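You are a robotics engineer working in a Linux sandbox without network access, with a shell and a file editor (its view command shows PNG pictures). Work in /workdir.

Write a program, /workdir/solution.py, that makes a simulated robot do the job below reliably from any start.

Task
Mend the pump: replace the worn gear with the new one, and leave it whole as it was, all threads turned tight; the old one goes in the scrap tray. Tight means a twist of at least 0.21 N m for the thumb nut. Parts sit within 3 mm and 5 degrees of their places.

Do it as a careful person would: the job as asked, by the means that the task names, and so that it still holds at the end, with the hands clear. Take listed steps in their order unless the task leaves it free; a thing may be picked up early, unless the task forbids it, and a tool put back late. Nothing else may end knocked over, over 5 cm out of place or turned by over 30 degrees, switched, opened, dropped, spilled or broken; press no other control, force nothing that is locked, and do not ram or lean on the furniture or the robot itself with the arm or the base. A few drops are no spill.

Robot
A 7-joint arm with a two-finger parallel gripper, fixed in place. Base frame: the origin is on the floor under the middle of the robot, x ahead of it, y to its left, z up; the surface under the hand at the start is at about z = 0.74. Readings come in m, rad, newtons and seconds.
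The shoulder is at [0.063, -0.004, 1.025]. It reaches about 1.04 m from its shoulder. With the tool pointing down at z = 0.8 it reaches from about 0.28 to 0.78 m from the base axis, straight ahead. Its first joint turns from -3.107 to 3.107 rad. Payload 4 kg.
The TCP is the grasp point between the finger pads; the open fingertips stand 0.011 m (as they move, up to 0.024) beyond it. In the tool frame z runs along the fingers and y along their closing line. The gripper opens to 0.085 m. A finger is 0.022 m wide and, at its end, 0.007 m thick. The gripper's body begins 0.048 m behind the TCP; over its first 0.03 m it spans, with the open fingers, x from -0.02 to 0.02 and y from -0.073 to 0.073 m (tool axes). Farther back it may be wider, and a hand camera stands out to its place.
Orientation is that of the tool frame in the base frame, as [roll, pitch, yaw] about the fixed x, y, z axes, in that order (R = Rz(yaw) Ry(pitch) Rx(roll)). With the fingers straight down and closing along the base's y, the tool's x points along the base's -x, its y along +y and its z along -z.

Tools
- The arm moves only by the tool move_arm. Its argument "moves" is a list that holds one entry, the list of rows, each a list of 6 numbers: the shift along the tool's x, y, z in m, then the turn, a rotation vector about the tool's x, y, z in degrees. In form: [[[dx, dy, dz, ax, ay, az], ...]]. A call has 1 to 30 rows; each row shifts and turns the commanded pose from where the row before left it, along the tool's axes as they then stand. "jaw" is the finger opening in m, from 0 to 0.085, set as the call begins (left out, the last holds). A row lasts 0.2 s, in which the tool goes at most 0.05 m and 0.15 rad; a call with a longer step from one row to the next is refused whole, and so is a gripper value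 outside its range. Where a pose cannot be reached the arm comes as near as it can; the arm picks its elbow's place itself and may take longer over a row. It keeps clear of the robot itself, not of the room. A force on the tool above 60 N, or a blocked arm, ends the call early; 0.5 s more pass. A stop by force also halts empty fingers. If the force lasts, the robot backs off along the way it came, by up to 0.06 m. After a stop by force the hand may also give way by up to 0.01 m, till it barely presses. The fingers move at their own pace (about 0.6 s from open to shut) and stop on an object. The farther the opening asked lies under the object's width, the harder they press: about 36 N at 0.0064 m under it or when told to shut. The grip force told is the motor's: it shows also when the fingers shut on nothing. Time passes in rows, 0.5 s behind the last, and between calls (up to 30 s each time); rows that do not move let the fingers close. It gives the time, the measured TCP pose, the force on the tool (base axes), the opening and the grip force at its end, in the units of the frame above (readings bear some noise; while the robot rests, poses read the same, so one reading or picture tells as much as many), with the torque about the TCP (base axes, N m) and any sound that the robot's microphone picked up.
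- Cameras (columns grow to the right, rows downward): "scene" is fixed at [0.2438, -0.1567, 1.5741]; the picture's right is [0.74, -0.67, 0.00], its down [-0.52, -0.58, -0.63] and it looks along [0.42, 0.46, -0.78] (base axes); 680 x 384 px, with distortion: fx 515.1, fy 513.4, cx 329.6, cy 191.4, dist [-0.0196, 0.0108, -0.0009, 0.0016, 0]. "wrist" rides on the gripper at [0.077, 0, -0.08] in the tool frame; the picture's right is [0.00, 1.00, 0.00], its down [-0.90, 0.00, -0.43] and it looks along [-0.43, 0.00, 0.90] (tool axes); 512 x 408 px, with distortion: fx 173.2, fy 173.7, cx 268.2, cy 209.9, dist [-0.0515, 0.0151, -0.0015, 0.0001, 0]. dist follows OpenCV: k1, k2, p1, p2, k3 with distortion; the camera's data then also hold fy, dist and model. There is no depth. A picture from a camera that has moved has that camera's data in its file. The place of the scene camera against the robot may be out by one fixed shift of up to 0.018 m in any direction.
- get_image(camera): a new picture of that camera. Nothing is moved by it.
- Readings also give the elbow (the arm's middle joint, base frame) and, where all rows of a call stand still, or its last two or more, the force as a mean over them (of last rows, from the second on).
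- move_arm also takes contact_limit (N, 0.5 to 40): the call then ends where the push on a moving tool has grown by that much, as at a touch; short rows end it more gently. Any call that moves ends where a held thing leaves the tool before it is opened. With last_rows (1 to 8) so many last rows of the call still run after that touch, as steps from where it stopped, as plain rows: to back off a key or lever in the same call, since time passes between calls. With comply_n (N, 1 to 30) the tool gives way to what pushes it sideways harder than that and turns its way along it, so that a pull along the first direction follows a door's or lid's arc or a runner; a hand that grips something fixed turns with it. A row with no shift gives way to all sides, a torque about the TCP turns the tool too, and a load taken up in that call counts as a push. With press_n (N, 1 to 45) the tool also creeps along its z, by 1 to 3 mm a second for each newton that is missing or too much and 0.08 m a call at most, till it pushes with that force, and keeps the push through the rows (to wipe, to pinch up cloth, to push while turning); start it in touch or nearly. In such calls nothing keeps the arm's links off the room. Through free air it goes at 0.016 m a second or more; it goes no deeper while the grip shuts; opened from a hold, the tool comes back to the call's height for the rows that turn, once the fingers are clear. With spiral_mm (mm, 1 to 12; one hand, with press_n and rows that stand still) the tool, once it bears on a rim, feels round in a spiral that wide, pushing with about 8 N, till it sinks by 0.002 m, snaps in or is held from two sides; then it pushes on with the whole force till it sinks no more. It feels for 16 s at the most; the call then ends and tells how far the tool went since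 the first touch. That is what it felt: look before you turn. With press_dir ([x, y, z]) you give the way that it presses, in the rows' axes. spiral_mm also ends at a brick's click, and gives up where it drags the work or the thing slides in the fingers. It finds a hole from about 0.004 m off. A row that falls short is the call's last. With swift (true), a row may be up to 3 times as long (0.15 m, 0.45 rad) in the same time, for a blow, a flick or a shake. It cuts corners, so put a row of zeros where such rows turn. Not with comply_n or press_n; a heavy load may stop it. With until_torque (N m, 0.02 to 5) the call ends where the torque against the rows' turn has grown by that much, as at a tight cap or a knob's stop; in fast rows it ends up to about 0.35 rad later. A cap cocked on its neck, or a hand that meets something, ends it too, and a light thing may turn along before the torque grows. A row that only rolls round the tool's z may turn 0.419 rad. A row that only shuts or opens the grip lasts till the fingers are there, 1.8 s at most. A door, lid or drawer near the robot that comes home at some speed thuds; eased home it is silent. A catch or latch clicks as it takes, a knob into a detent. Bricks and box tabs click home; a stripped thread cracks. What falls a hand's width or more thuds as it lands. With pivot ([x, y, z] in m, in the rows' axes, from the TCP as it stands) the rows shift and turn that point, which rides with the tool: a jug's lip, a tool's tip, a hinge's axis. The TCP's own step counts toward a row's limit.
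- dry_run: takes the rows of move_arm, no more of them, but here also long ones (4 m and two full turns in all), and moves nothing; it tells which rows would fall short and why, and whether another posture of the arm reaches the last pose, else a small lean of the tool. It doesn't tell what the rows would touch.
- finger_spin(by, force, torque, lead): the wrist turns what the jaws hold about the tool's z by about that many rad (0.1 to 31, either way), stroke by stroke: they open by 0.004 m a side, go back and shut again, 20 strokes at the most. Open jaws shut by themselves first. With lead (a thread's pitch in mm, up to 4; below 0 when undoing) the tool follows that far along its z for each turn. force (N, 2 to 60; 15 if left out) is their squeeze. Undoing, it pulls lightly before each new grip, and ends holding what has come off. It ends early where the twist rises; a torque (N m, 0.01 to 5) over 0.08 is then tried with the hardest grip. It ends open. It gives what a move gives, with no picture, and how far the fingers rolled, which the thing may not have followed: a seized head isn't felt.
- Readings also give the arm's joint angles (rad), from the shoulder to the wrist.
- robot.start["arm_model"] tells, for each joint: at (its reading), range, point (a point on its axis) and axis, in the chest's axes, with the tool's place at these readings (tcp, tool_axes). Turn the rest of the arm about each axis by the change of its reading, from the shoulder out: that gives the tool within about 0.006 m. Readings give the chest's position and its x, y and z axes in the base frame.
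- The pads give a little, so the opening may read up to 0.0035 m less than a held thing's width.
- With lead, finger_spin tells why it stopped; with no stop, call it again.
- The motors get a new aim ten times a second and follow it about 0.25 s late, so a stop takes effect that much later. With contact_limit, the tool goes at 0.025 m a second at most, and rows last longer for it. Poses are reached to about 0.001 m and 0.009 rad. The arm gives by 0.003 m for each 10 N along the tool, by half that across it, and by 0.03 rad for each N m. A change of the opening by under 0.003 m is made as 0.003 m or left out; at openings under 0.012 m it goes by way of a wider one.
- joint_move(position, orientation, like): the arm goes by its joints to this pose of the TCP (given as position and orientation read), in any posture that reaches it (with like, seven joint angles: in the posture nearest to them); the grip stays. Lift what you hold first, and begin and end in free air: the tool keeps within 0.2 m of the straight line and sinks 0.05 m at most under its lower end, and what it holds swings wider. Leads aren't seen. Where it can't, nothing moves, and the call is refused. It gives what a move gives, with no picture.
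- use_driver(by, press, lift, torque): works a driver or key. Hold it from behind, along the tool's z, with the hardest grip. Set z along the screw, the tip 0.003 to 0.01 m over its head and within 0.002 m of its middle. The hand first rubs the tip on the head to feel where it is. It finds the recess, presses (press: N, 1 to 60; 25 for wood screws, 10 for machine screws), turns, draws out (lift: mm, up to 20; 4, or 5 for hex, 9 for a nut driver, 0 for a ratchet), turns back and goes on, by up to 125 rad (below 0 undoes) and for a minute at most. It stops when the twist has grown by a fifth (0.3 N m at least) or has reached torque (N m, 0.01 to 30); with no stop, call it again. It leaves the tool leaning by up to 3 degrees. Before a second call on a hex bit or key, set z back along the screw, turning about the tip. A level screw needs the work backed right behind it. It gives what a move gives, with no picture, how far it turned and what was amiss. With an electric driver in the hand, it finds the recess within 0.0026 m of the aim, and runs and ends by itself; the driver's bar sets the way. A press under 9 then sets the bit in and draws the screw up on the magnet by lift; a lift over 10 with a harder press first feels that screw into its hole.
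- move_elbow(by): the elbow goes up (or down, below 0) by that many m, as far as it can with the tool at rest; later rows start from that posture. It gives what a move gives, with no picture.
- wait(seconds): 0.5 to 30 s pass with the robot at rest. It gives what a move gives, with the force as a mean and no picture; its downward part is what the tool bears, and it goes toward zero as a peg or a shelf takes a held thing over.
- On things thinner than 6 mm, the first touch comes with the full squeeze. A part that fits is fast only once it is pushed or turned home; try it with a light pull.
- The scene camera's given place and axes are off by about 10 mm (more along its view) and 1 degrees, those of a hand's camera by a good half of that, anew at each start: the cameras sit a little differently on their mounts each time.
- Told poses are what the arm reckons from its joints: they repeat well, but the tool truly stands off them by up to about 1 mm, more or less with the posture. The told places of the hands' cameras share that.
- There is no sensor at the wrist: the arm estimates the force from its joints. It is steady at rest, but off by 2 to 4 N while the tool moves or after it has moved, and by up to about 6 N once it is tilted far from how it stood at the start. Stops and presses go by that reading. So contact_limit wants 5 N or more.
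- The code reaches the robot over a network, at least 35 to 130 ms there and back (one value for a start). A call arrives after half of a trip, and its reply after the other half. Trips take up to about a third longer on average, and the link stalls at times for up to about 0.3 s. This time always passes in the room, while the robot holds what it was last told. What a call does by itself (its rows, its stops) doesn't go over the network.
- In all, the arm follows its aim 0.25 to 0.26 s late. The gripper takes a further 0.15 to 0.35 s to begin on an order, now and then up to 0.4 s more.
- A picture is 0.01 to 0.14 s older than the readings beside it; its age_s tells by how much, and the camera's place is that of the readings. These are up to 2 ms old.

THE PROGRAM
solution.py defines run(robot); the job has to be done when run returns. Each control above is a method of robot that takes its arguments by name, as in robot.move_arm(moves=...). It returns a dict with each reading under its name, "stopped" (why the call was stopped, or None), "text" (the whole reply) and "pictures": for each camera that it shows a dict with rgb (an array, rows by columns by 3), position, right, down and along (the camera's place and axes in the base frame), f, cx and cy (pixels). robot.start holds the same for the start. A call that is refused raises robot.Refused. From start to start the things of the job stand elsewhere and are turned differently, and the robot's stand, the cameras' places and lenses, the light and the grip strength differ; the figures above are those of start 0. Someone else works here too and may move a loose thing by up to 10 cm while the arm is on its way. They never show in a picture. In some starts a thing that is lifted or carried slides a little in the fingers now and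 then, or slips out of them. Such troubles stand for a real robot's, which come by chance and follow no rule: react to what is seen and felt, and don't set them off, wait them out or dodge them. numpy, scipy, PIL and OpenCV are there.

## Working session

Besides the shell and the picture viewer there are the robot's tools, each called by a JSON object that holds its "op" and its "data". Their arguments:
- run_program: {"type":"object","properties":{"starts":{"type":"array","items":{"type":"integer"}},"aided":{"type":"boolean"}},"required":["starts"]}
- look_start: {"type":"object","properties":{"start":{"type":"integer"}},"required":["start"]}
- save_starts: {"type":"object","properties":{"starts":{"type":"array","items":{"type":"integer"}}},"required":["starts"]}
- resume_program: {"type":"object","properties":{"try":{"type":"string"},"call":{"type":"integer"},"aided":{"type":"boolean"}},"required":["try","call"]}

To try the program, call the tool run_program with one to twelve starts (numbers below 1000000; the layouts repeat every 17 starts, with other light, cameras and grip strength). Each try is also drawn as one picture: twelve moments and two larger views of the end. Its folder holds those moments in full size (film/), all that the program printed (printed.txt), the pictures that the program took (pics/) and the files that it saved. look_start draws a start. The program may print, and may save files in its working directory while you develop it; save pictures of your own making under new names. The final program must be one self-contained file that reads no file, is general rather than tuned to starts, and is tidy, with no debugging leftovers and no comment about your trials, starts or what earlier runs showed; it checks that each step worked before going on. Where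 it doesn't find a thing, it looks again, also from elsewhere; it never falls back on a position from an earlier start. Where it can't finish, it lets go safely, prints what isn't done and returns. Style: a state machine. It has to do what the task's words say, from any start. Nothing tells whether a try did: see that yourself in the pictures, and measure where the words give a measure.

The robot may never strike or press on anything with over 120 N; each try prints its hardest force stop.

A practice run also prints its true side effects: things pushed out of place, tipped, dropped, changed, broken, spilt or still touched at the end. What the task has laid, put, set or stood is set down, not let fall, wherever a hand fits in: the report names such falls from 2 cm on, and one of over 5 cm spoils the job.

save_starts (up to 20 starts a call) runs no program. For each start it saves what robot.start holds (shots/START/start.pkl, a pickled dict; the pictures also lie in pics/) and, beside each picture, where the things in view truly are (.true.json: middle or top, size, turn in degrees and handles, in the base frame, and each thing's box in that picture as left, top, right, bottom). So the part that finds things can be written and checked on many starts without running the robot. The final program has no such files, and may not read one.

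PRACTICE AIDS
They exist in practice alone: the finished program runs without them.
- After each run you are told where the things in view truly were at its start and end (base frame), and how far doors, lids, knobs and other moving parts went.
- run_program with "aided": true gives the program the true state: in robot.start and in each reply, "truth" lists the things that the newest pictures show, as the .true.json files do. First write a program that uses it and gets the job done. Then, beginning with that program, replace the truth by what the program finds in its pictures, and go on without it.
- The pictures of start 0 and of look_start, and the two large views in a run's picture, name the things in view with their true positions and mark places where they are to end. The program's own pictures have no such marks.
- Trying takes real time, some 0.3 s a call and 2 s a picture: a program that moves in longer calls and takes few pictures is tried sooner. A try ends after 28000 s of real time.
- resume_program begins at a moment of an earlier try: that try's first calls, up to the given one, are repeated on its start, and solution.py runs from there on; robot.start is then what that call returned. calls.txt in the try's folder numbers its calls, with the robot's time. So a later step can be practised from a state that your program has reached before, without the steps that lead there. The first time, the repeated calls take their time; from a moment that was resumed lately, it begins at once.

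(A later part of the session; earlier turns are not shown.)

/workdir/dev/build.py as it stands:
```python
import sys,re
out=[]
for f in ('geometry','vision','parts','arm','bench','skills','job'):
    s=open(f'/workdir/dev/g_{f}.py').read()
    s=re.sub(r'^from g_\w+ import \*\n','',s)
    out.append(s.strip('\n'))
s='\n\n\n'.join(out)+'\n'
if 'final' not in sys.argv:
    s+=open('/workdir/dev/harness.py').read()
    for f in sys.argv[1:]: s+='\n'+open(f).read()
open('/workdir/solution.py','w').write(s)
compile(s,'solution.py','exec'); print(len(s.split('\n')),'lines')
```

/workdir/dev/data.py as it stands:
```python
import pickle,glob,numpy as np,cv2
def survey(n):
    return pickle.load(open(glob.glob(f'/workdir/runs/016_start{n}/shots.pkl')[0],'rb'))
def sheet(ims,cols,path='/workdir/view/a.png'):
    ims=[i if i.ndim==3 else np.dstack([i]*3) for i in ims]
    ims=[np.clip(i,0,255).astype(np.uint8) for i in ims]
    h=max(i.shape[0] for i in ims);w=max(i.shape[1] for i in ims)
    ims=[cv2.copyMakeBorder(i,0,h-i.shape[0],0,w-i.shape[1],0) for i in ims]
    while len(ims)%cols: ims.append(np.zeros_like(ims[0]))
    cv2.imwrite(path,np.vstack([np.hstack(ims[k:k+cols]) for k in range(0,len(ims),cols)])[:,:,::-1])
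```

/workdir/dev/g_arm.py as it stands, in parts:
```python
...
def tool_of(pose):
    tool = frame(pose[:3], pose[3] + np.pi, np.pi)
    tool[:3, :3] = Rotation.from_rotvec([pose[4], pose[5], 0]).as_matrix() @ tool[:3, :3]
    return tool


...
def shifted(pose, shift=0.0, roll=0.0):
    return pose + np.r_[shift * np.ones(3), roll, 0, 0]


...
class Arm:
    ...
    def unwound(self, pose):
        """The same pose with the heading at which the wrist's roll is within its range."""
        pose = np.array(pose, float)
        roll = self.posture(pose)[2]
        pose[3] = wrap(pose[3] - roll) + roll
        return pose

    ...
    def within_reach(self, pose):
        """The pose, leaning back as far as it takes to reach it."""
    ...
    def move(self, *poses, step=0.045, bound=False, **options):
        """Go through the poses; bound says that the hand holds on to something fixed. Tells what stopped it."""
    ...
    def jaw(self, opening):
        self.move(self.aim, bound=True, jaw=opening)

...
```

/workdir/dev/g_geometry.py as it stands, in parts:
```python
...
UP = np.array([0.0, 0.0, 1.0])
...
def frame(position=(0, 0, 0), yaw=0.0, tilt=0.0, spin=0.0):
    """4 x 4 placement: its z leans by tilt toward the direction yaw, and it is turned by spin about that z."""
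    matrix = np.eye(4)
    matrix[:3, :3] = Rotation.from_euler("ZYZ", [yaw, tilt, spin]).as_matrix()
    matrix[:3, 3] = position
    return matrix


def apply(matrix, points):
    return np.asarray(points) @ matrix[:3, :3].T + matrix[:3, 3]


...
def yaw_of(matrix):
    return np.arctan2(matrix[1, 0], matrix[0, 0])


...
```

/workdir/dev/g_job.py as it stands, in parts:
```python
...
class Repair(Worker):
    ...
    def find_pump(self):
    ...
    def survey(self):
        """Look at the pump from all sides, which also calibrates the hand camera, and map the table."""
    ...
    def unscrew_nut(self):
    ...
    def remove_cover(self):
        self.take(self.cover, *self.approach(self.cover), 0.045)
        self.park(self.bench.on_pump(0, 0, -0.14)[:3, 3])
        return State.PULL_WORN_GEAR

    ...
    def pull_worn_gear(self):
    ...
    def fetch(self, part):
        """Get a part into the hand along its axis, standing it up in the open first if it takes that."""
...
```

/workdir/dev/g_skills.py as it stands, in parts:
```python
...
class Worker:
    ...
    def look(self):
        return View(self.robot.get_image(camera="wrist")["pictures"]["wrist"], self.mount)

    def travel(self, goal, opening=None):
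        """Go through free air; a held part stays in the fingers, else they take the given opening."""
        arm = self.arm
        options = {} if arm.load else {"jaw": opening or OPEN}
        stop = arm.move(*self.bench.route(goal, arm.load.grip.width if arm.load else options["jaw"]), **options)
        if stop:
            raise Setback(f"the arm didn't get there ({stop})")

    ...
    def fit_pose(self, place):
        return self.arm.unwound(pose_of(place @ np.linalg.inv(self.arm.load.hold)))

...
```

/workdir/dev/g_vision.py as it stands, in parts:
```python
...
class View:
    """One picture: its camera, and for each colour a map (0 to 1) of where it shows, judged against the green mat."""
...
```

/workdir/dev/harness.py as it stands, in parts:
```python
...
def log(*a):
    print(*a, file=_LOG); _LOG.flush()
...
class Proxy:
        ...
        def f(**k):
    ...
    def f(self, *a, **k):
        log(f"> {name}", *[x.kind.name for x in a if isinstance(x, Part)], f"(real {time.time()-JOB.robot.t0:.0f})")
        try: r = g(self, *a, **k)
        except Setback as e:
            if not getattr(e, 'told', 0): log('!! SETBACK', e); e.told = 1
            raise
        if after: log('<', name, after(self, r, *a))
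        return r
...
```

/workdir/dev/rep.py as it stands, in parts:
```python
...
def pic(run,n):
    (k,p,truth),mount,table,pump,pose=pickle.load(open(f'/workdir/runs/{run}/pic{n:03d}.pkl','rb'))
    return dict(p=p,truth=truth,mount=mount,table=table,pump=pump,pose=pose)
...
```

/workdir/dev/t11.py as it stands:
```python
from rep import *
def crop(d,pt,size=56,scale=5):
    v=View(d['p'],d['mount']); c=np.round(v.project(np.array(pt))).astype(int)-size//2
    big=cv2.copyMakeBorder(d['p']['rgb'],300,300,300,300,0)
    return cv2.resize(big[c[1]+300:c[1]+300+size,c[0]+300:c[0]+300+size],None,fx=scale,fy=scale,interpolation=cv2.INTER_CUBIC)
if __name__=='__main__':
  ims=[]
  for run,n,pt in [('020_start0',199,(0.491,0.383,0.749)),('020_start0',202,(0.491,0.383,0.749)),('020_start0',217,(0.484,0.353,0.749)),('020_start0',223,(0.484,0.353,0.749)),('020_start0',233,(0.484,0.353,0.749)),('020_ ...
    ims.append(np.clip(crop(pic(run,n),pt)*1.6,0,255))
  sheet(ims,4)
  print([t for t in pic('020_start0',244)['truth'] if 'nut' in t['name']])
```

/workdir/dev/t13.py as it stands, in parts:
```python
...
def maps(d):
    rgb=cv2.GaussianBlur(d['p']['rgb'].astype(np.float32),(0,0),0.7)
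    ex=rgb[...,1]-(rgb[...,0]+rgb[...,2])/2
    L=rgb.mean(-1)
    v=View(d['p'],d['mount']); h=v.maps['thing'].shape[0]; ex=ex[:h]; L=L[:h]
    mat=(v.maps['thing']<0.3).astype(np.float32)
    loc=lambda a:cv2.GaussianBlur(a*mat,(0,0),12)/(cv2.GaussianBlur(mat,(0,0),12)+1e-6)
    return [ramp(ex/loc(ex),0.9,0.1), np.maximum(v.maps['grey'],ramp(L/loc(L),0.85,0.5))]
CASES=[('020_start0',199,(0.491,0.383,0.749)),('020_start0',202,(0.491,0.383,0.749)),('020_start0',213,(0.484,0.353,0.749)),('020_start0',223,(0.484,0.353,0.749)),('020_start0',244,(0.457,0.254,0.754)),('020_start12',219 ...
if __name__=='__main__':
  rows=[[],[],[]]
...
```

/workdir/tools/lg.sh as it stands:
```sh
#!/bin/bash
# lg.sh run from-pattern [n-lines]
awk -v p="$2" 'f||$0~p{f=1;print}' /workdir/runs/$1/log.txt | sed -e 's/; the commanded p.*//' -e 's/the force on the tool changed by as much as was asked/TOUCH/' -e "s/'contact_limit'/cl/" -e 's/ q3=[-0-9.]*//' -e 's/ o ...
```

```bash
cd /workdir/runs; for r in 021_*; do echo "$r $(grep -c SETBACK $r/log.txt) $(grep inhand $r/log.txt | sed 's/  */ /g; s/inhand//' | tr '\n' ' ' | cut -c1-170)"; done; for r in 021_*; do echo "$r: $(grep 'T leaflet\|T scrap' $r/log.txt | wc -l) $(grep 'T new gear' $r/log.txt | head -3 | sed 's/  */ /g;s/T new gear//' | tr '\n' ' ') $(grep 'search new gear 9' $r/log.txt | sed 's/  */ /g;s/search new gear 9//'| cut -c1-95)"; done;  /workdir/tools/lg.sh 021_start26 'touch' 24 170
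```

```text
021_start1 0   [ 0.6982 0.3963 0.9322 -109.8191] 0.44 0.84   [ 0.2869 0.2797 -0.1211 -4.6803] 0.82 0.85   [ 0.0852 0.4655 -0.6602 14.8241] 0.88 0.83 
021_start10 0   [ 0.089 0.0756 -0.0493 11.462 ] 0.65 0.66   [ 0.2281 -0.0527 0.3903 62.9993] 0.55 0.69   [-0.4028 -0.3035 -1.1546 22.0626] 0.61 0.65 
021_start11 0   [ 0.5941 -0.1139 1.5627 -36.3912] 0.67 0.75   [ 0.0733 -0.3346 0.484 14.9655] 0.69 0.72   [ 0.5205 -0.0608 1.4926 20.8999] 0.66 0.71 
021_start14 0   [ 1.0485 0.2176 2.5585 -72.9418] 0.6 0.75   [ 0.4879 0.0807 1.2997 -24.6157] 0.81 0.85   [ 0.4089 0.0616 0.8531 -36.4957] 0.8 0.86 
021_start16 0   [ 0.6404 0.366 1.5599 53.4931] 0.65 0.76   [-0.0551 0.1265 -0.1622 61.246 ] 0.7 0.78   [ 2.5595 1.3523 6.5306 11.6215] 0.33 0.73 
021_start21 0   [ 0.0518 0.2559 -0.1371 21.2772] 0.78 0.77   [ 1.0111 0.8844 2.7754 -39.8144] 0.55 0.74   [ 0.0089 0.1974 -0.7828 -28.6226] 0.76 0.78 
021_start22 0   [ 0.2571 0.1047 0.4043 41.5453] 0.68 0.72   [ 0.2884 0.1007 1.0288 77.5374] 0.56 0.68   [-0.0818 0.115 -0.6196 8.9428] 0.72 0.73 
021_start23 0   [ 0.6568 -0.2167 1.9196 35.0311] 0.55 0.6   [ 0.3103 -0.1433 0.611 -6.3413] 0.63 0.65   [ 0.6129 0.131 1.5064 13.5163] 0.61 0.65 
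021_start26 0   [ 0.5715 -0.0292 1.1596 16.2486] 0.72 0.75   [ -0.2144 0.0587 -0.9208 -10.3328] 0.76 0.76   [ 0.2158 0.197 0.5452 -49.4949] 0.62 0.72 
021_start5 0   [-0.4912 -0.433 -1.8561 31.8841] 0.72 0.77   [-0.1251 -0.2434 -1.1892 11.4831] 0.75 0.75   [-0.2437 -0.224 -1.1234 10.615 ] 0.78 0.78 
021_start7 0   [ -0.1892 -0.1089 -0.9703 -30.1843] 0.75 0.79   [ 0.0356 0.0105 -0.2933 -24.9715] 0.78 0.8   [ 0.367 0.2984 0.6388 -21.7531] 0.76 0.8 
021_start8 0   [-0.432 0.1363 -1.6501 -7.2891] 0.78 0.8   [-0.0401 -0.0156 -0.6949 21.6397] 0.77 0.77   [ 0.2852 -0.1276 0.2289 25.3952] 0.76 0.76 
021_start1: 1   [0.48, -0.002, 0.765] y180.0 t0    [0.611, 0.14, 0.868] y-9.0 t1   [0.457, 0.3, 0.765] y-8.0 t0    0.78 [ 0.4803 -0.0018 0.7645] t0 y-0.6
021_start10: 1   [0.457, 0.24, 0.765] y146.0 t0    [0.61, 0.24, 0.868] y-57.0 t0   [0.458, 0.401, 0.765] y-64.0 t0    0.77 [0.4569 0.2399 0.7641] t0 y1.7
021_start11: 1   [0.603, 0.218, 0.765] y126.0 t0    [0.61, 0.291, 0.865] y-61.0 t0   [0.457, 0.451, 0.765] y-57.0 t0    0.71 [0.6021 0.2202 0.7652] t0 y-17.2
021_start14: 1   [0.691, 0.08, 0.758] y-59.0 t90    [0.484, 0.234, 0.759] y-150.0 t90   [0.508, 0.248, 0.765] y-77.0 t0    0.78 [0.6923 0.0794 0.7596] t87 y113.2
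021_start16: 1   [0.69, 0.172, 0.765] y155.0 t0    [0.66, 0.24, 0.868] y-49.0 t1   [0.507, 0.4, 0.765] y-55.0 t0    0.82 [0.6885 0.1735 0.7647] t0 y11.2
021_start21: 1   [0.735, 0.334, 0.765] y-143.0 t0    [0.508, 0.3, 0.765] y-143.0 t0   [0.66, 0.24, 0.868] y-93.0 t1    0.77 [0.7349 0.3345 0.7646] t0 y1.3
021_start22: 1   [0.495, 0.127, 0.765] y-117.0 t0    [0.609, 0.239, 0.865] y59.0 t0   [0.458, 0.4, 0.765] y52.0 t0    0.77 [0.4935 0.1271 0.7638] t0 y26.9
021_start23: 1   [0.579, 0.245, 0.765] y-39.0 t0    [0.66, 0.191, 0.864] y22.0 t0   [0.508, 0.351, 0.765] y21.0 t0    0.81 [0.5777 0.2456 0.7641] t0 y32.8
021_start26: 1   [0.703, 0.26, 0.765] y124.0 t0    [0.609, 0.24, 0.864] y-63.0 t1   [0.458, 0.401, 0.765] y-71.0 t0    0.66 [0.7021 0.2592 0.7624] t0 y14.2 | 0.29 [ 0.5793 -0.0235 0.756 ] t90 y-6.1 | 0.26 [0.579 
021_start5: 1   [0.495, 0.127, 0.765] y-117.0 t0    [0.609, 0.24, 0.867] y56.0 t0   [0.458, 0.401, 0.765] y48.0 t0    0.78 [0.4937 0.1273 0.7636] t0 y26.9
021_start7: 1   [0.733, 0.184, 0.765] y123.0 t0    [0.66, 0.239, 0.863] y-66.0 t1   [0.507, 0.4, 0.765] y-72.0 t0    0.74 [0.7334 0.1836 0.7648] t0 y15.7
021_start8: 1   [0.683, 0.104, 0.765] y-10.0 t0    [0.61, 0.04, 0.866] y23.0 t0   [0.457, 0.2, 0.765] y20.0 t0    0.66 [0.6825 0.1039 0.7644] t0 y-10.3 | 0.35 [ 0.8927 -0.0502 0.7573] t119 y-33.4 | 0.30 [ 0.
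> touch (real 53)
 [23] move3 {'jaw': 0.001} t=33.1 p=[0.6084 0.3009 0.8568] h=-2.29 q7=-2.42 F=[-0.9, -0.9, 0.0] Mz=-0.08 w=0.0 
 [24] move8 {cl: 6} t=35.3 p=[0.6095 0.3006 0.8298] h=-2.29 q7=-2.40 F=[-2.4, -1.3, 0.6] Mz=-0.12 w=0.0 stopped in row 8: TOUCH
 [25] move1 t=36.1 p=[0.6083 0.2994 0.863 ] h=-2.298 q7=-2.43 F=[-1.5, -0.9, -0.3] Mz=-0.08 w=0.0 
< touch 0.8054 expected 0.8080
> calibrate (real 62)
< calibrate mount [ 4.3053 -3.2706 10.9813 -7.7224 -11.4951 2.7757] table 0.7374 pump [0.609 0.2999 0.7374] tilt 0.0 yaw -90.2
 search scrap tray 9 0.84 [0.6975 0.0603 0.7499] t0 y89.3
 search new gear 9 0.66 [0.7021 0.2592 0.7624] t0 y14.2 | 0.29 [ 0.5793 -0.0235 0.756 ] t90 y-6.1 | 0.26 [0.579 0.1295 0.7558] t90 y-174.3
> pick new gear (real 91)
 [26] move5 {'jaw': 0.085} t=64.9 p=[0.6967 0.3197 0.887 ] h=-2.096 q7=-2.42 F=[-0.8, -1.9, -0.1] Mz=-0.04 w=0.0852 
 [27] image
 search new gear 1 0.78 [0.7035 0.2602 0.7624] t0 y16.0
 [28] move4 {'jaw': 0.03} t=67.9 p=[0.7039 0.2602 0.8417] h=-2.096 q7=-2.27 F=[-1.3, -1.5, -0.6] Mz=0.04 w=0.03 
 [29] image
 search new gear 2 0.75 [0.7031 0.2601 0.7624] t0 y16.2
 [30] move1 t=70.3 p=[0.7035 0.2601 0.8408] h=-2.094 q7=-2.28 F=[-2.3, -1.3, -0.1] Mz=-0.02 w=0.03 
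 [31] move1 t=71.2 p=[0.7032 0.2604 0.8421] h=-2.095 q7=-2.27 F=[-1.8, -2.0, -0.4] Mz=0.04 w=0.03 
 [32] move10 {cl: 8} t=73.8 p=[0.7027 0.2603 0.7966] h=-2.095 q7=-2.25 F=[-1.1, -1.9, -0.3] Mz=0.02 w=0.03 
 [33] move1 {'jaw': 0} t=75.0 p=[0.7027 0.2605 0.797 ] h=-2.095 q7=-2.25 F=[-1.2, -1.8, 0.2] Mz=0.02 w=0.012 
> grasped new gear (real 120)
< grasped [0.0003 0. 0.0596] tilt 179.9 yaw -136.2
 [34] move7 {cl: 15} t=76.9 p=[0.7028 0.2603 0.8276] h=-2.095 q7=-2.25 F=[0.5, -0.5, -1.7] Mz=-0.02 w=0.012 
 [35] move27 t=83.2 p=[0.6096 0.3616 0.9006] h=1.08 q7=0.61 F=[-3.1, -0.6, 1.0] Mz=0.07 w=0.012 
```

```bash
cd /workdir/runs; for r in 019_* 020_* 021_*; do echo "$r $(grep -m1 -A4 '^> touch' $r/log.txt | grep -o 'move8.*F=[^]]*]\|move7.*F=[^]]*]\|< touch [0-9.]*' | sed 's/.*p=\[/p=[/; s/ o=.*F=/ F=/' | tr '\n' ' ') $(grep '< calibrate' $r/log.txt | tail -1 | sed 's/.*pump//')"; done; grep '< touch' 020_*/log.txt
```

```text
019_start13 p=[0.6104 0.2992 0.832 ] F=[1.1, -0.9, 2.1] < touch 0.8076   [0.6101 0.2998 0.7396] tilt 0.0 yaw -90.0
019_start14 p=[0.6604 0.2494 0.8328] F=[-2.0, 0.3, 2.2] < touch 0.8084   [0.6608 0.2487 0.7404] tilt 0.0 yaw -90.1
019_start3 p=[0.6105 0.2    0.8317] F=[-0.9, -0.1, 1.5] < touch 0.8073   [0.61   0.1997 0.7393] tilt 0.0 yaw -90.0
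019_start4 p=[0.6598 0.3001 0.8317] F=[1.1, 0.8, 0.6] < touch 0.8073   [0.66   0.3002 0.7393] tilt 0.0 yaw -90.0
020_start0 p=[0.6097 0.2502 0.8318] F=[-1.0, -0.4, 3.3] < touch 0.8074   [0.6094 0.2503 0.7394] tilt 0.0 yaw -89.9
020_start12 p=[ 0.3492 -0.6104  0.8308] F=[-0.4, -2.3, 1.2] < touch 0.8064   [ 0.3489 -0.6104  0.7384] tilt 0.0 yaw 179.9
020_start14 p=[0.6613 0.2488 0.8328] F=[-1.0, -0.5, 3.2] < touch 0.8084   [0.6608 0.2487 0.7404] tilt 0.0 yaw -90.1
020_start2 p=[0.6091 0.2483 0.8314] F=[0.4, -0.4, -2.0] < touch 0.8070   [0.6093 0.2492 0.739 ] tilt 0.0 yaw -90.1
021_start1 p=[0.6103 0.1992 0.8319] F=[-0.4, 1.5, 1.9] < touch 0.8075   [0.61   0.1998 0.7395] tilt 0.0 yaw -90.0
021_start10 p=[0.6092 0.3008 0.8315] F=[0.3, 1.0, 1.8] < touch 0.8071   [0.6097 0.3004 0.7391] tilt 0.0 yaw -90.0
021_start11 p=[0.6092 0.3513 0.8326] F=[-1.2, -1.6, 1.3] < touch 0.8082   [0.6092 0.3515 0.7402] tilt 0.0 yaw -90.0
021_start14 p=[0.6616 0.248  0.8329] F=[-0.6, -1.6, 1.7] < touch 0.8085   [0.6609 0.2485 0.7405] tilt 0.0 yaw -90.1
021_start16 p=[0.6582 0.301  0.8321] F=[-1.1, 0.4, 0.1] < touch 0.8077   [0.6586 0.3008 0.7397] tilt 0.0 yaw -90.1
021_start21 p=[0.6603 0.3005 0.832 ] F=[-0.3, -0.6, 1.8] < touch 0.8076   [0.6599 0.3005 0.7396] tilt 0.0 yaw -89.9
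021_start22 p=[0.6092 0.3002 0.8312] F=[-1.3, 0.2, 1.4] < touch 0.8068   [0.6091 0.3002 0.7388] tilt 0.0 yaw -90.0
021_start23 p=[0.6585 0.25   0.8315] F=[-1.4, -1.3, 1.2] < touch 0.8071   [0.6587 0.2505 0.7391] tilt 0.0 yaw -90.0
021_start26 p=[0.6095 0.3006 0.8298] F=[-2.4, -1.3, 0.6] < touch 0.8054   [0.609  0.2999 0.7374] tilt 0.0 yaw -90.2
021_start5 p=[0.6086 0.3005 0.831 ] F=[-0.1, 0.2, 1.0] < touch 0.8066   [0.6091 0.3    0.7386] tilt 0.0 yaw -90.0
021_start7 p=[0.6602 0.2999 0.8322] F=[-0.4, -0.9, 1.0] < touch 0.8078   [0.6598 0.3001 0.7398] tilt 0.0 yaw -90.0
021_start8 p=[0.6099 0.1003 0.8318] F=[0.3, 0.5, 1.1] < touch 0.8074   [0.6099 0.1001 0.7394] tilt 0.0 yaw -90.0
020_start0/log.txt:< touch 0.8074 expected 0.8080
020_start0/log.txt:< touch 0.8035 expected 0.8034
020_start0/log.txt:< touch 0.8073 expected 0.8074
020_start12/log.txt:< touch 0.8064 expected 0.8080
020_start12/log.txt:< touch 0.8025 expected 0.8024
020_start12/log.txt:< touch 0.8067 expected 0.8064
020_start12/log.txt:< touch 0.8254 expected 0.8254
020_start12/log.txt:< touch 0.8254 expected 0.8254
020_start14/log.txt:< touch 0.8084 expected 0.8080
020_start2/log.txt:< touch 0.8070 expected 0.8080
```

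```bash
cd /workdir/dev; cat > m_drop.py <<'EOF'
def ring(job, point, tag):
    log('RING', tag, point)
    h = yaw_of(job.bench.pump) + np.pi / 2
    for off in ((-0.05, -0.08), (-0.15, 0), (-0.05, 0.08)):
        pose = job.arm.unwound(job.arm.within_reach(np.r_[apply(frame(point, h), [*off, 0])[:2], job.bench.table + 0.16, h, 0, 0]))
        job.arm.move(pose, jaw=0.085); job.look()
def drop(job, shift, lean=0):
    arm = job.arm; part = arm.load
    if part is None: return
    arm.move(shifted(arm.aim, shift) + [0, 0, 0, 0, lean, 0])
    part.place = tool_of(arm.aim) @ part.hold; arm.load = None
    arm.jaw(0.085); arm.move(shifted(arm.aim, (0.9 - arm.aim[2]) * UP))
    job.bench.parts.remove(part)
    log('DROP', part.kind.name, part.middle)
    return part.middle
def MODE(job):
    rng = np.random.default_rng(int(job.robot.start['pictures']['wrist']['f'] * 1000))
    job.find_pump(); job.survey()
    b = job.bench; mid = b.pump[:3, 3].copy(); side = -b.pump[:3, 1]
    job.unscrew_nut()
    drop(job, side * rng.uniform(0.015, 0.05)); ring(job, mid, 'nutA')
    job.turn = 1
    job.unscrew_nut()
    job.arm.move(shifted(job.arm.aim, 0.12 * side + 0.05 * b.pump[:3, 0]))
    p = drop(job, 0 * UP, 0.6); ring(job, p, 'nutB')
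    job.remove_cover(); ring(job, mid, 'open')
    job.pull_worn_gear()
    drop(job, side * rng.uniform(0.0, 0.05) + b.pump[:3, 0] * rng.uniform(-0.03, 0.03)); ring(job, mid, 'worn')
    job.fetch(job.new)
    job.travel(shifted(job.fit_pose(job.seats[job.new]), 0.085 * UP))
    drop(job, side * rng.uniform(0.0, 0.06) + b.pump[:3, 0] * rng.uniform(-0.07, 0.07)); ring(job, mid, 'new')
    job.fetch(job.cover)
    job.travel(shifted(job.fit_pose(job.seats[job.cover]), 0.065 * UP + 0.1 * side))
    drop(job, -side * rng.uniform(0.02, 0.08)); ring(job, mid, 'cover')
EOF
python3 build.py m_drop.py
```

```text
1240 lines
```

{"op": "run_program", "data": {"starts": [1,13,14,16,5,22,11,8], "aided": true}}

```text
start 1: the program ran to its end; ended at 369 s after 191 calls; force stops 0; side effects: none; picture: runs/022_start1/film.png
truly, at the start (base frame, m): new gear middle [0.48, -0.002, 0.765], turned 180.0 degrees; pump gasket middle [0.61, 0.2, 0.791], turned -90.0 degrees; pump cover middle [0.61, 0.2, 0.797], turned -90.0 degrees; thumb nut middle [0.61, 0.254, 0.817], turned -90.0 degrees; thumb nut middle [0.61, 0.146, 0.817], turned -90.0 degrees; scrap tray top [0.7, -0.04, 0.744], turned -90.0 degrees; scrap tray middle [0.7, -0.04, 0.752], turned -90.0 degrees
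truly, at the end (base frame, m): steel gear middle [0.61, 0.217, 0.779], turned -90.0 degrees; new gear middle [0.479, 0.008, 0.766], turned 178.0 degrees; pump gasket middle [0.61, 0.2, 0.791], turned -90.0 degrees; pump cover middle [0.454, 0.201, 0.751], turned -90.0 degrees; thumb nut middle [0.411, 0.026, 0.75], turned 42.0 degrees; thumb nut middle [0.531, 0.182, 0.754], turned -24.0 degrees; worn gear middle [0.586, 0.206, 0.811], turned -76.0 degrees; scrap tray top [0.7, -0.04, 0.744], turned -90.0 degrees; scrap tray middle [0.7, -0.04, 0.752], turned -90.0 degrees
turn self.take(part, *self.approach(part), 0.03)
           ~~~~~~~~~^^^^^^^^^^^^^^^^^^^^^^^^^^^^^^^^^^
  File "solution.py", line 719, in take
    if arm.feel_to(shifted(arm.aim, lift * UP), 15) > 0.005:
       ~~~~~~~~~~~^^^^^^^^^^^^^^^^^^^^^^^^^^^^^^^^^
  File "solution.py", line 494, in feel_to
    self.move(pose, step=0.005, bound=True, contact_limit=force)
    ~~~~~~~~~^^^^^^^^^^^^^^^^^^^^^^^^^^^^^^^^^^^^^^^^^^^^^^^^^^^
  File "solution.py", line 486, in move
    raise Setback(f"the {lost.kind.name} slipped out of the fingers")
<run_path>.Setback: the new gear slipped out of the fingers

start 13: the program ran to its end; ended at 449 s after 238 calls; force stops 0; side effects: none; picture: runs/022_start13/film.png
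truly, at the start (base frame, m): new gear middle [0.539, 0.098, 0.764], turned 141.0 degrees; pump gasket middle [0.61, 0.3, 0.791], turned -90.0 degrees; pump cover middle [0.61, 0.3, 0.797], turned -90.0 degrees; thumb nut middle [0.61, 0.354, 0.817], turned -90.0 degrees; thumb nut middle [0.61, 0.246, 0.817], turned -90.0 degrees; scrap tray top [0.654, 0.06, 0.744], turned 81.0 degrees; scrap tray middle [0.654, 0.06, 0.752], turned 81.0 degrees
truly, at the end (base frame, m): steel gear middle [0.61, 0.317, 0.779], turned -90.0 degrees; new gear middle [0.533, 0.262, 0.757], turned 164.0 degrees; pump gasket middle [0.61, 0.3, 0.791], turned -90.0 degrees; pump cover middle [0.42, 0.257, 0.751], turned -68.0 degrees; thumb nut middle [0.581, 0.377, 0.763], turned 98.0 degrees; thumb nut middle [0.5, 0.199, 0.75], turned -73.0 degrees; worn gear middle [0.588, 0.306, 0.811], turned -76.0 degrees; scrap tray top [0.654, 0.06, 0.744], turned 81.0 degrees; leaflet middle [0.816, 0.394, 0.873], turned -83.0 degrees; scrap tray middle [0.654, 0.06, 0.752], turned 81.0 degrees

start 14: the program ran to its end; ended at 446 s after 243 calls; force stops 0; side effects: none; picture: runs/022_start14/film.png
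truly, at the start (base frame, m): new gear middle [0.691, 0.08, 0.758], turned -59.0 degrees; pump gasket middle [0.66, 0.25, 0.791], turned -90.0 degrees; pump cover middle [0.66, 0.25, 0.797], turned -90.0 degrees; thumb nut middle [0.66, 0.304, 0.817], turned -90.0 degrees; thumb nut middle [0.66, 0.196, 0.817], turned -90.0 degrees; scrap tray top [0.751, 0.01, 0.744], turned -91.0 degrees
truly, at the end (base frame, m): steel gear middle [0.66, 0.266, 0.779], turned -90.0 degrees; new gear middle [0.666, 0.041, 0.758], turned 137.0 degrees; pump gasket middle [0.66, 0.25, 0.791], turned -90.0 degrees; pump cover middle [0.525, 0.242, 0.751], turned -87.0 degrees; thumb nut middle [0.567, 0.324, 0.75], turned 79.0 degrees; thumb nut middle [0.473, 0.141, 0.75], turned -174.0 degrees; worn gear middle [0.637, 0.256, 0.811], turned -73.0 degrees; leaflet middle [0.838, 0.31, 0.873], turned -89.0 degrees; scrap tray middle [0.757, 0.009, 0.752], turned -91.0 degrees

start 16: the program ran to its end; ended at 419 s after 217 calls; force stops 0; side effects: none; picture: runs/022_start16/film.png
truly, at the start (base frame, m): new gear middle [0.69, 0.172, 0.765], turned 155.0 degrees; pump gasket middle [0.66, 0.3, 0.791], turned -90.0 degrees; pump cover middle [0.66, 0.3, 0.797], turned -90.0 degrees; thumb nut middle [0.66, 0.354, 0.817], turned -90.0 degrees; thumb nut middle [0.66, 0.246, 0.817], turned -90.0 degrees; scrap tray top [0.75, 0.06, 0.744], turned -90.0 degrees
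truly, at the end (base frame, m): steel gear middle [0.66, 0.316, 0.779], turned -90.0 degrees; new gear middle [0.654, 0.229, 0.824], turned 51.0 degrees; pump gasket middle [0.66, 0.3, 0.791], turned -90.0 degrees; pump cover middle [0.521, 0.274, 0.751], turned -78.0 degrees; thumb nut middle [0.599, 0.37, 0.753], turned 53.0 degrees; thumb nut middle [0.416, 0.156, 0.754], turned -156.0 degrees; worn gear middle [0.563, 0.323, 0.757], turned -98.0 degrees; scrap tray top [0.75, 0.06, 0.744], turned -90.0 degrees; leaflet middle [0.859, 0.427, 0.873], turned -94.0 degrees; scrap tray middle [0.75, 0.06, 0.752], turned -90.0 degrees

start 5: the program ran to its end; ended at 318 s after 159 calls; force stops 0; side effects: mp cover is still touched; picture: runs/022_start5/film.png
truly, at the start (base frame, m): new gear middle [0.495, 0.127, 0.765], turned -117.0 degrees; pump gasket middle [0.61, 0.3, 0.791], turned -90.0 degrees; pump cover middle [0.61, 0.3, 0.797], turned -90.0 degrees; thumb nut middle [0.61, 0.354, 0.817], turned -90.0 degrees; thumb nut middle [0.61, 0.246, 0.817], turned -90.0 degrees; scrap tray top [0.7, 0.06, 0.744], turned -90.0 degrees
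truly, at the end (base frame, m): steel gear middle [0.61, 0.316, 0.779], turned -90.0 degrees; new gear middle [0.495, 0.127, 0.765], turned -117.0 degrees; pump gasket middle [0.61, 0.3, 0.791], turned -90.0 degrees; pump cover middle [0.454, 0.3, 0.77], turned -90.0 degrees; thumb nut middle [0.519, 0.22, 0.75], turned -125.0 degrees; worn gear middle [0.61, 0.283, 0.779], turned -72.0 degrees; scrap tray top [0.7, 0.06, 0.744], turned -90.0 degrees; scrap tray middle [0.7, 0.06, 0.752], turned -90.0 degrees; leaflet middle [0.827, 0.414, 0.873], turned -90.0 degrees
, in f
    try: r = g(self, *a, **k)
             ~^^^^^^^^^^^^^^^
  File "solution.py", line 968, in remove_cover
    self.park(self.bench.on_pump(0, 0, -0.14)[:3, 3])
    ~~~~~~~~~^^^^^^^^^^^^^^^^^^^^^^^^^^^^^^^^^^^^^^^^
  File "solution.py", line 1172, in f
    try: r = g(self, *a, **k)
             ~^^^^^^^^^^^^^^^
  File "solution.py", line 787, in park
    self.lower(pose, place)
    ~~~~~~~~~~^^^^^^^^^^^^^
  File "solution.py", line 770, in lower
    raise Setback(f"the {self.arm.load.kind.name} met something on the way down")
<run_path>.Setback: the cover met something on the way down

start 22: the program ran to its end; ended at 320 s after 152 calls; force stops 0; side effects: none; picture: runs/022_start22/film.png
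truly, at the start (base frame, m): new gear middle [0.495, 0.127, 0.765], turned -117.0 degrees; pump gasket middle [0.61, 0.3, 0.791], turned -90.0 degrees; pump cover middle [0.61, 0.3, 0.797], turned -90.0 degrees; thumb nut middle [0.61, 0.354, 0.817], turned -90.0 degrees; thumb nut middle [0.61, 0.246, 0.817], turned -90.0 degrees; scrap tray top [0.7, 0.06, 0.744], turned -90.0 degrees; scrap tray middle [0.7, 0.06, 0.752], turned -90.0 degrees
truly, at the end (base frame, m): new gear middle [0.495, 0.127, 0.765], turned -117.0 degrees; pump gasket middle [0.61, 0.301, 0.791], turned -90.0 degrees; pump cover middle [0.61, 0.3, 0.797], turned -90.0 degrees; thumb nut middle [0.488, 0.418, 0.754], turned 128.0 degrees; thumb nut middle [0.483, 0.207, 0.754], turned -33.0 degrees; scrap tray top [0.7, 0.06, 0.744], turned -90.0 degrees; leaflet middle [0.827, 0.415, 0.873], turned -90.0 degrees; scrap tray middle [0.7, 0.06, 0.752], turned -90.0 degrees
elf.cover, *self.approach(self.cover), 0.045)
    ~~~~~~~~~^^^^^^^^^^^^^^^^^^^^^^^^^^^^^^^^^^^^^^^^^^^^^^^
  File "solution.py", line 719, in take
    if arm.feel_to(shifted(arm.aim, lift * UP), 15) > 0.005:
       ~~~~~~~~~~~^^^^^^^^^^^^^^^^^^^^^^^^^^^^^^^^^
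  File "solution.py", line 494, in feel_to
    self.move(pose, step=0.005, bound=True, contact_limit=force)
    ~~~~~~~~~^^^^^^^^^^^^^^^^^^^^^^^^^^^^^^^^^^^^^^^^^^^^^^^^^^^
  File "solution.py", line 486, in move
    raise Setback(f"the {lost.kind.name} slipped out of the fingers")
<run_path>.Setback: the cover slipped out of the fingers

start 11: the program ran to its end; ended at 336 s after 158 calls; force stops 0; side effects: mp cover is still touched; picture: runs/022_start11/film.png
truly, at the start (base frame, m): new gear middle [0.603, 0.218, 0.765], turned 126.0 degrees; pump gasket middle [0.61, 0.35, 0.791], turned -90.0 degrees; pump cover middle [0.61, 0.35, 0.797], turned -90.0 degrees; thumb nut middle [0.61, 0.404, 0.817], turned -90.0 degrees; thumb nut middle [0.61, 0.296, 0.817], turned -90.0 degrees; scrap tray top [0.484, 0.166, 0.744], turned 96.0 degrees
truly, at the end (base frame, m): steel gear middle [0.61, 0.367, 0.779], turned -90.0 degrees; new gear middle [0.603, 0.218, 0.765], turned 126.0 degrees; pump gasket middle [0.61, 0.35, 0.791], turned -90.0 degrees; pump cover middle [0.453, 0.351, 0.763], turned -90.0 degrees; thumb nut middle [0.461, 0.429, 0.75], turned 114.0 degrees; thumb nut middle [0.477, 0.181, 0.753], turned -12.0 degrees; worn gear middle [0.61, 0.334, 0.779], turned -72.0 degrees; scrap tray top [0.484, 0.166, 0.744], turned 96.0 degrees; scrap tray middle [0.484, 0.166, 0.752], turned 96.0 degrees; leaflet middle [0.819, 0.414, 0.873], turned -84.0 degrees
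, in f
    try: r = g(self, *a, **k)
             ~^^^^^^^^^^^^^^^
  File "solution.py", line 968, in remove_cover
    self.park(self.bench.on_pump(0, 0, -0.14)[:3, 3])
    ~~~~~~~~~^^^^^^^^^^^^^^^^^^^^^^^^^^^^^^^^^^^^^^^^
  File "solution.py", line 1172, in f
    try: r = g(self, *a, **k)
             ~^^^^^^^^^^^^^^^
  File "solution.py", line 787, in park
    self.lower(pose, place)
    ~~~~~~~~~~^^^^^^^^^^^^^
  File "solution.py", line 770, in lower
    raise Setback(f"the {self.arm.load.kind.name} met something on the way down")
<run_path>.Setback: the cover met something on the way down

start 8: the program ran to its end; ended at 340 s after 156 calls; force stops 0; side effects: mp cover is still touched; picture: runs/022_start8/film.png
truly, at the start (base frame, m): new gear middle [0.683, 0.104, 0.765], turned -10.0 degrees; pump gasket middle [0.61, 0.1, 0.791], turned -90.0 degrees; pump cover middle [0.61, 0.1, 0.797], turned -90.0 degrees; thumb nut middle [0.61, 0.154, 0.817], turned -90.0 degrees; thumb nut middle [0.61, 0.046, 0.817], turned -90.0 degrees; scrap tray top [0.687, -0.065, 0.744], turned -54.0 degrees
truly, at the end (base frame, m): steel gear middle [0.61, 0.117, 0.779], turned -90.0 degrees; new gear middle [0.683, 0.104, 0.765], turned -10.0 degrees; pump gasket middle [0.61, 0.1, 0.791], turned -90.0 degrees; pump cover middle [0.455, 0.1, 0.77], turned -90.0 degrees; thumb nut middle [0.439, 0.164, 0.75], turned 137.0 degrees; thumb nut middle [0.508, -0.022, 0.749], turned -47.0 degrees; worn gear middle [0.61, 0.084, 0.779], turned -72.0 degrees; scrap tray top [0.687, -0.065, 0.744], turned -54.0 degrees; scrap tray middle [0.687, -0.065, 0.752], turned -54.0 degrees; leaflet middle [0.876, 0.174, 0.873], turned -90.0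 degrees
, in f
    try: r = g(self, *a, **k)
             ~^^^^^^^^^^^^^^^
  File "solution.py", line 968, in remove_cover
    self.park(self.bench.on_pump(0, 0, -0.14)[:3, 3])
    ~~~~~~~~~^^^^^^^^^^^^^^^^^^^^^^^^^^^^^^^^^^^^^^^^
  File "solution.py", line 1172, in f
    try: r = g(self, *a, **k)
             ~^^^^^^^^^^^^^^^
  File "solution.py", line 787, in park
    self.lower(pose, place)
    ~~~~~~~~~~^^^^^^^^^^^^^
  File "solution.py", line 770, in lower
    raise Setback(f"the {self.arm.load.kind.name} met something on the way down")
<run_path>.Setback: the cover met something on the way down
```

```bash
cd /workdir/dev; cat > rings.py <<'EOF'
from rep import *
import re
def rings(run):
    out=[];cur=None
    for l in open(f'/workdir/runs/{run}/log.txt'):
        if l.startswith('RING'):
            cur=[l.split()[1],np.array(re.findall(r'-?\d+\.\d*',l.split('[')[1]),float),[]]; out.append(cur)
        elif cur and len(cur[2])<3 and re.match(r'\s+\[\d+\] image',l): cur[2].append(int(re.findall(r'\d+',l)[0]))
    return out
ALL=[(run,*r) for run in sorted(f.split('/')[-1] for f in glob.glob('/workdir/runs/022_*')) for r in rings(run)]
if __name__=='__main__':
    from t11 import crop
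    ims=[]
    for run,tag,pt,ns in ALL:
        if tag in('new','cover') or (tag=='nutA' and run[-2:] in('13','16')):
            d=pic(run,ns[1]); im=crop(d,d['pump'][:3,3]+[-0.03,0,0.04],190,1.5).copy()
            cv2.putText(im,run[9:]+tag,(4,18),0,0.6,(255,0,0),2); ims.append(im)
    sheet(ims,4)
    for run in ('022_start13','022_start14','022_start16'):
        ns=[r for r in ALL if r[0]==run][-1][3]
        print(run,[(t['name'],t['centre'],t['tilt']) for t in pic(run,ns[1])['truth'] if t['name'] in('new gear','worn gear','thumb nut','pump cover') and 'tilt' in t])
EOF
python3 rings.py; grep -B3 -A1 SETBACK ../runs/022_start22/log.txt ../runs/022_start1/log.txt | cut -c1-250
```

```text
022_start13 [('new gear', [0.533, 0.262, 0.757], 120), ('pump cover', [0.42, 0.257, 0.751], 0), ('thumb nut', [0.581, 0.377, 0.763], 14), ('thumb nut', [0.5, 0.199, 0.75], 180), ('worn gear', [0.588, 0.306, 0.811], 0)]
022_start14 [('new gear', [0.666, 0.041, 0.758], 90), ('pump cover', [0.525, 0.242, 0.751], 180), ('thumb nut', [0.567, 0.324, 0.75], 180), ('thumb nut', [0.473, 0.141, 0.75], 180), ('worn gear', [0.637, 0.256, 0.811], 4)]
022_start16 [('new gear', [0.654, 0.229, 0.824], 14), ('pump cover', [0.521, 0.274, 0.751], 180), ('thumb nut', [0.599, 0.37, 0.753], 51), ('thumb nut', [0.416, 0.156, 0.754], 90), ('worn gear', [0.563, 0.323, 0.757], 120)]
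../runs/022_start22/log.txt-> grasped cover (real 456)
../runs/022_start22/log.txt-< grasped [ 0.0001 -0.      0.0259] tilt 180.0 yaw 180.0
../runs/022_start22/log.txt-  [152] move10 {'contact_limit': 15} t=319.8 p=[0.6085 0.2999 0.8559] o=[3.14, -0.002, 1.569] q7=0.73 q3=-0.7 F=[-0.2, 1.5, 1.1] Mz=-0.08 w=0.0031 stopped in row 10: the held thing left the tool; the commanded pose is now 
../runs/022_start22/log.txt:!! SETBACK the cover slipped out of the fingers
../runs/022_start22/log.txt-Traceback (most recent call last):
--
../runs/022_start1/log.txt-> grasped new gear (real 482)
../runs/022_start1/log.txt-< grasped [-0.0002 -0.      0.0593] tilt 179.9 yaw 0.8
../runs/022_start1/log.txt-  [191] move7 {'contact_limit': 15} t=369.2 p=[ 0.481  -0.0024  0.8295] o=[3.141, 0.0, 0.004] q7=-0.44 q3=-0.6 F=[-0.8, 0.3, -2.4] Mz=0.0 w=0.0 stopped in row 7: the held thing left the tool; the commanded pose is now the m
../runs/022_start1/log.txt:!! SETBACK the new gear slipped out of the fingers
../runs/022_start1/log.txt-Traceback (most recent call last):
```

View /workdir/view/a.png

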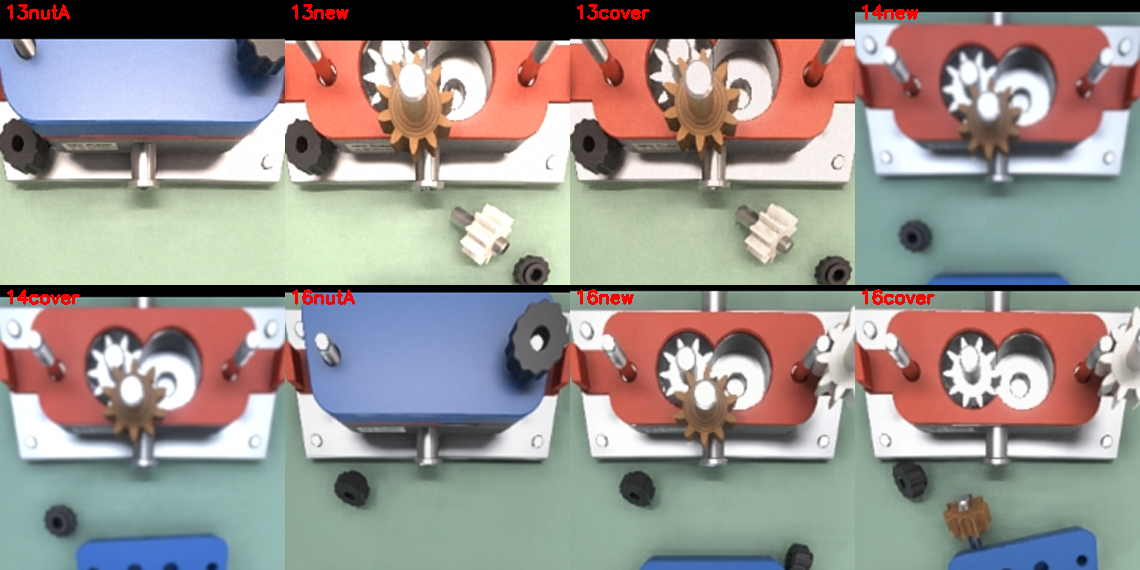

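```bash
cd /workdir/dev; cp -r /workdir/dev /workdir/dev_bak1; cat > t15.py <<'EOF'
from rings import *
from t11 import crop
import warnings; warnings.simplefilter('ignore')
rows=[]
for run,tag,col,pt in [('022_start13','new','brown',(0.588,0.306,0.811)),('022_start14','new','brown',(0.637,0.256,0.811)),('022_start16','cover','brown',(0.563,0.323,0.757)),('022_start1','worn','brown',(0.586,0.206,0.811)),('022_start13','nutA','dark',(0.581,0.377,0.763)),('022_start16','cover','dark',(0.599,0.37,0.753)),('022_start16','new','pale',(0.654,0.229,0.824))]:
    ns=[r for r in ALL if r[0]==run and r[1]==tag][0][3]
    col_ims=[]
    for n in (ns[0],ns[2]):
        d=pic(run,n); v=View(d['p'],d['mount'])
        col_ims.append(crop(d,pt,80,2))
        m=v.maps[col]; e=dict(d); e['p']=dict(d['p']); a=np.zeros(d['p']['rgb'].shape,np.uint8); a[:m.shape[0]]=(m*255)[...,None]; e['p']['rgb']=a
        col_ims.append(crop(e,pt,80,2))
    rows.append(col_ims)
sheet([r[k] for k in range(4) for r in rows],7)
EOF
python3 t15.py
```

```text
(no output)
```

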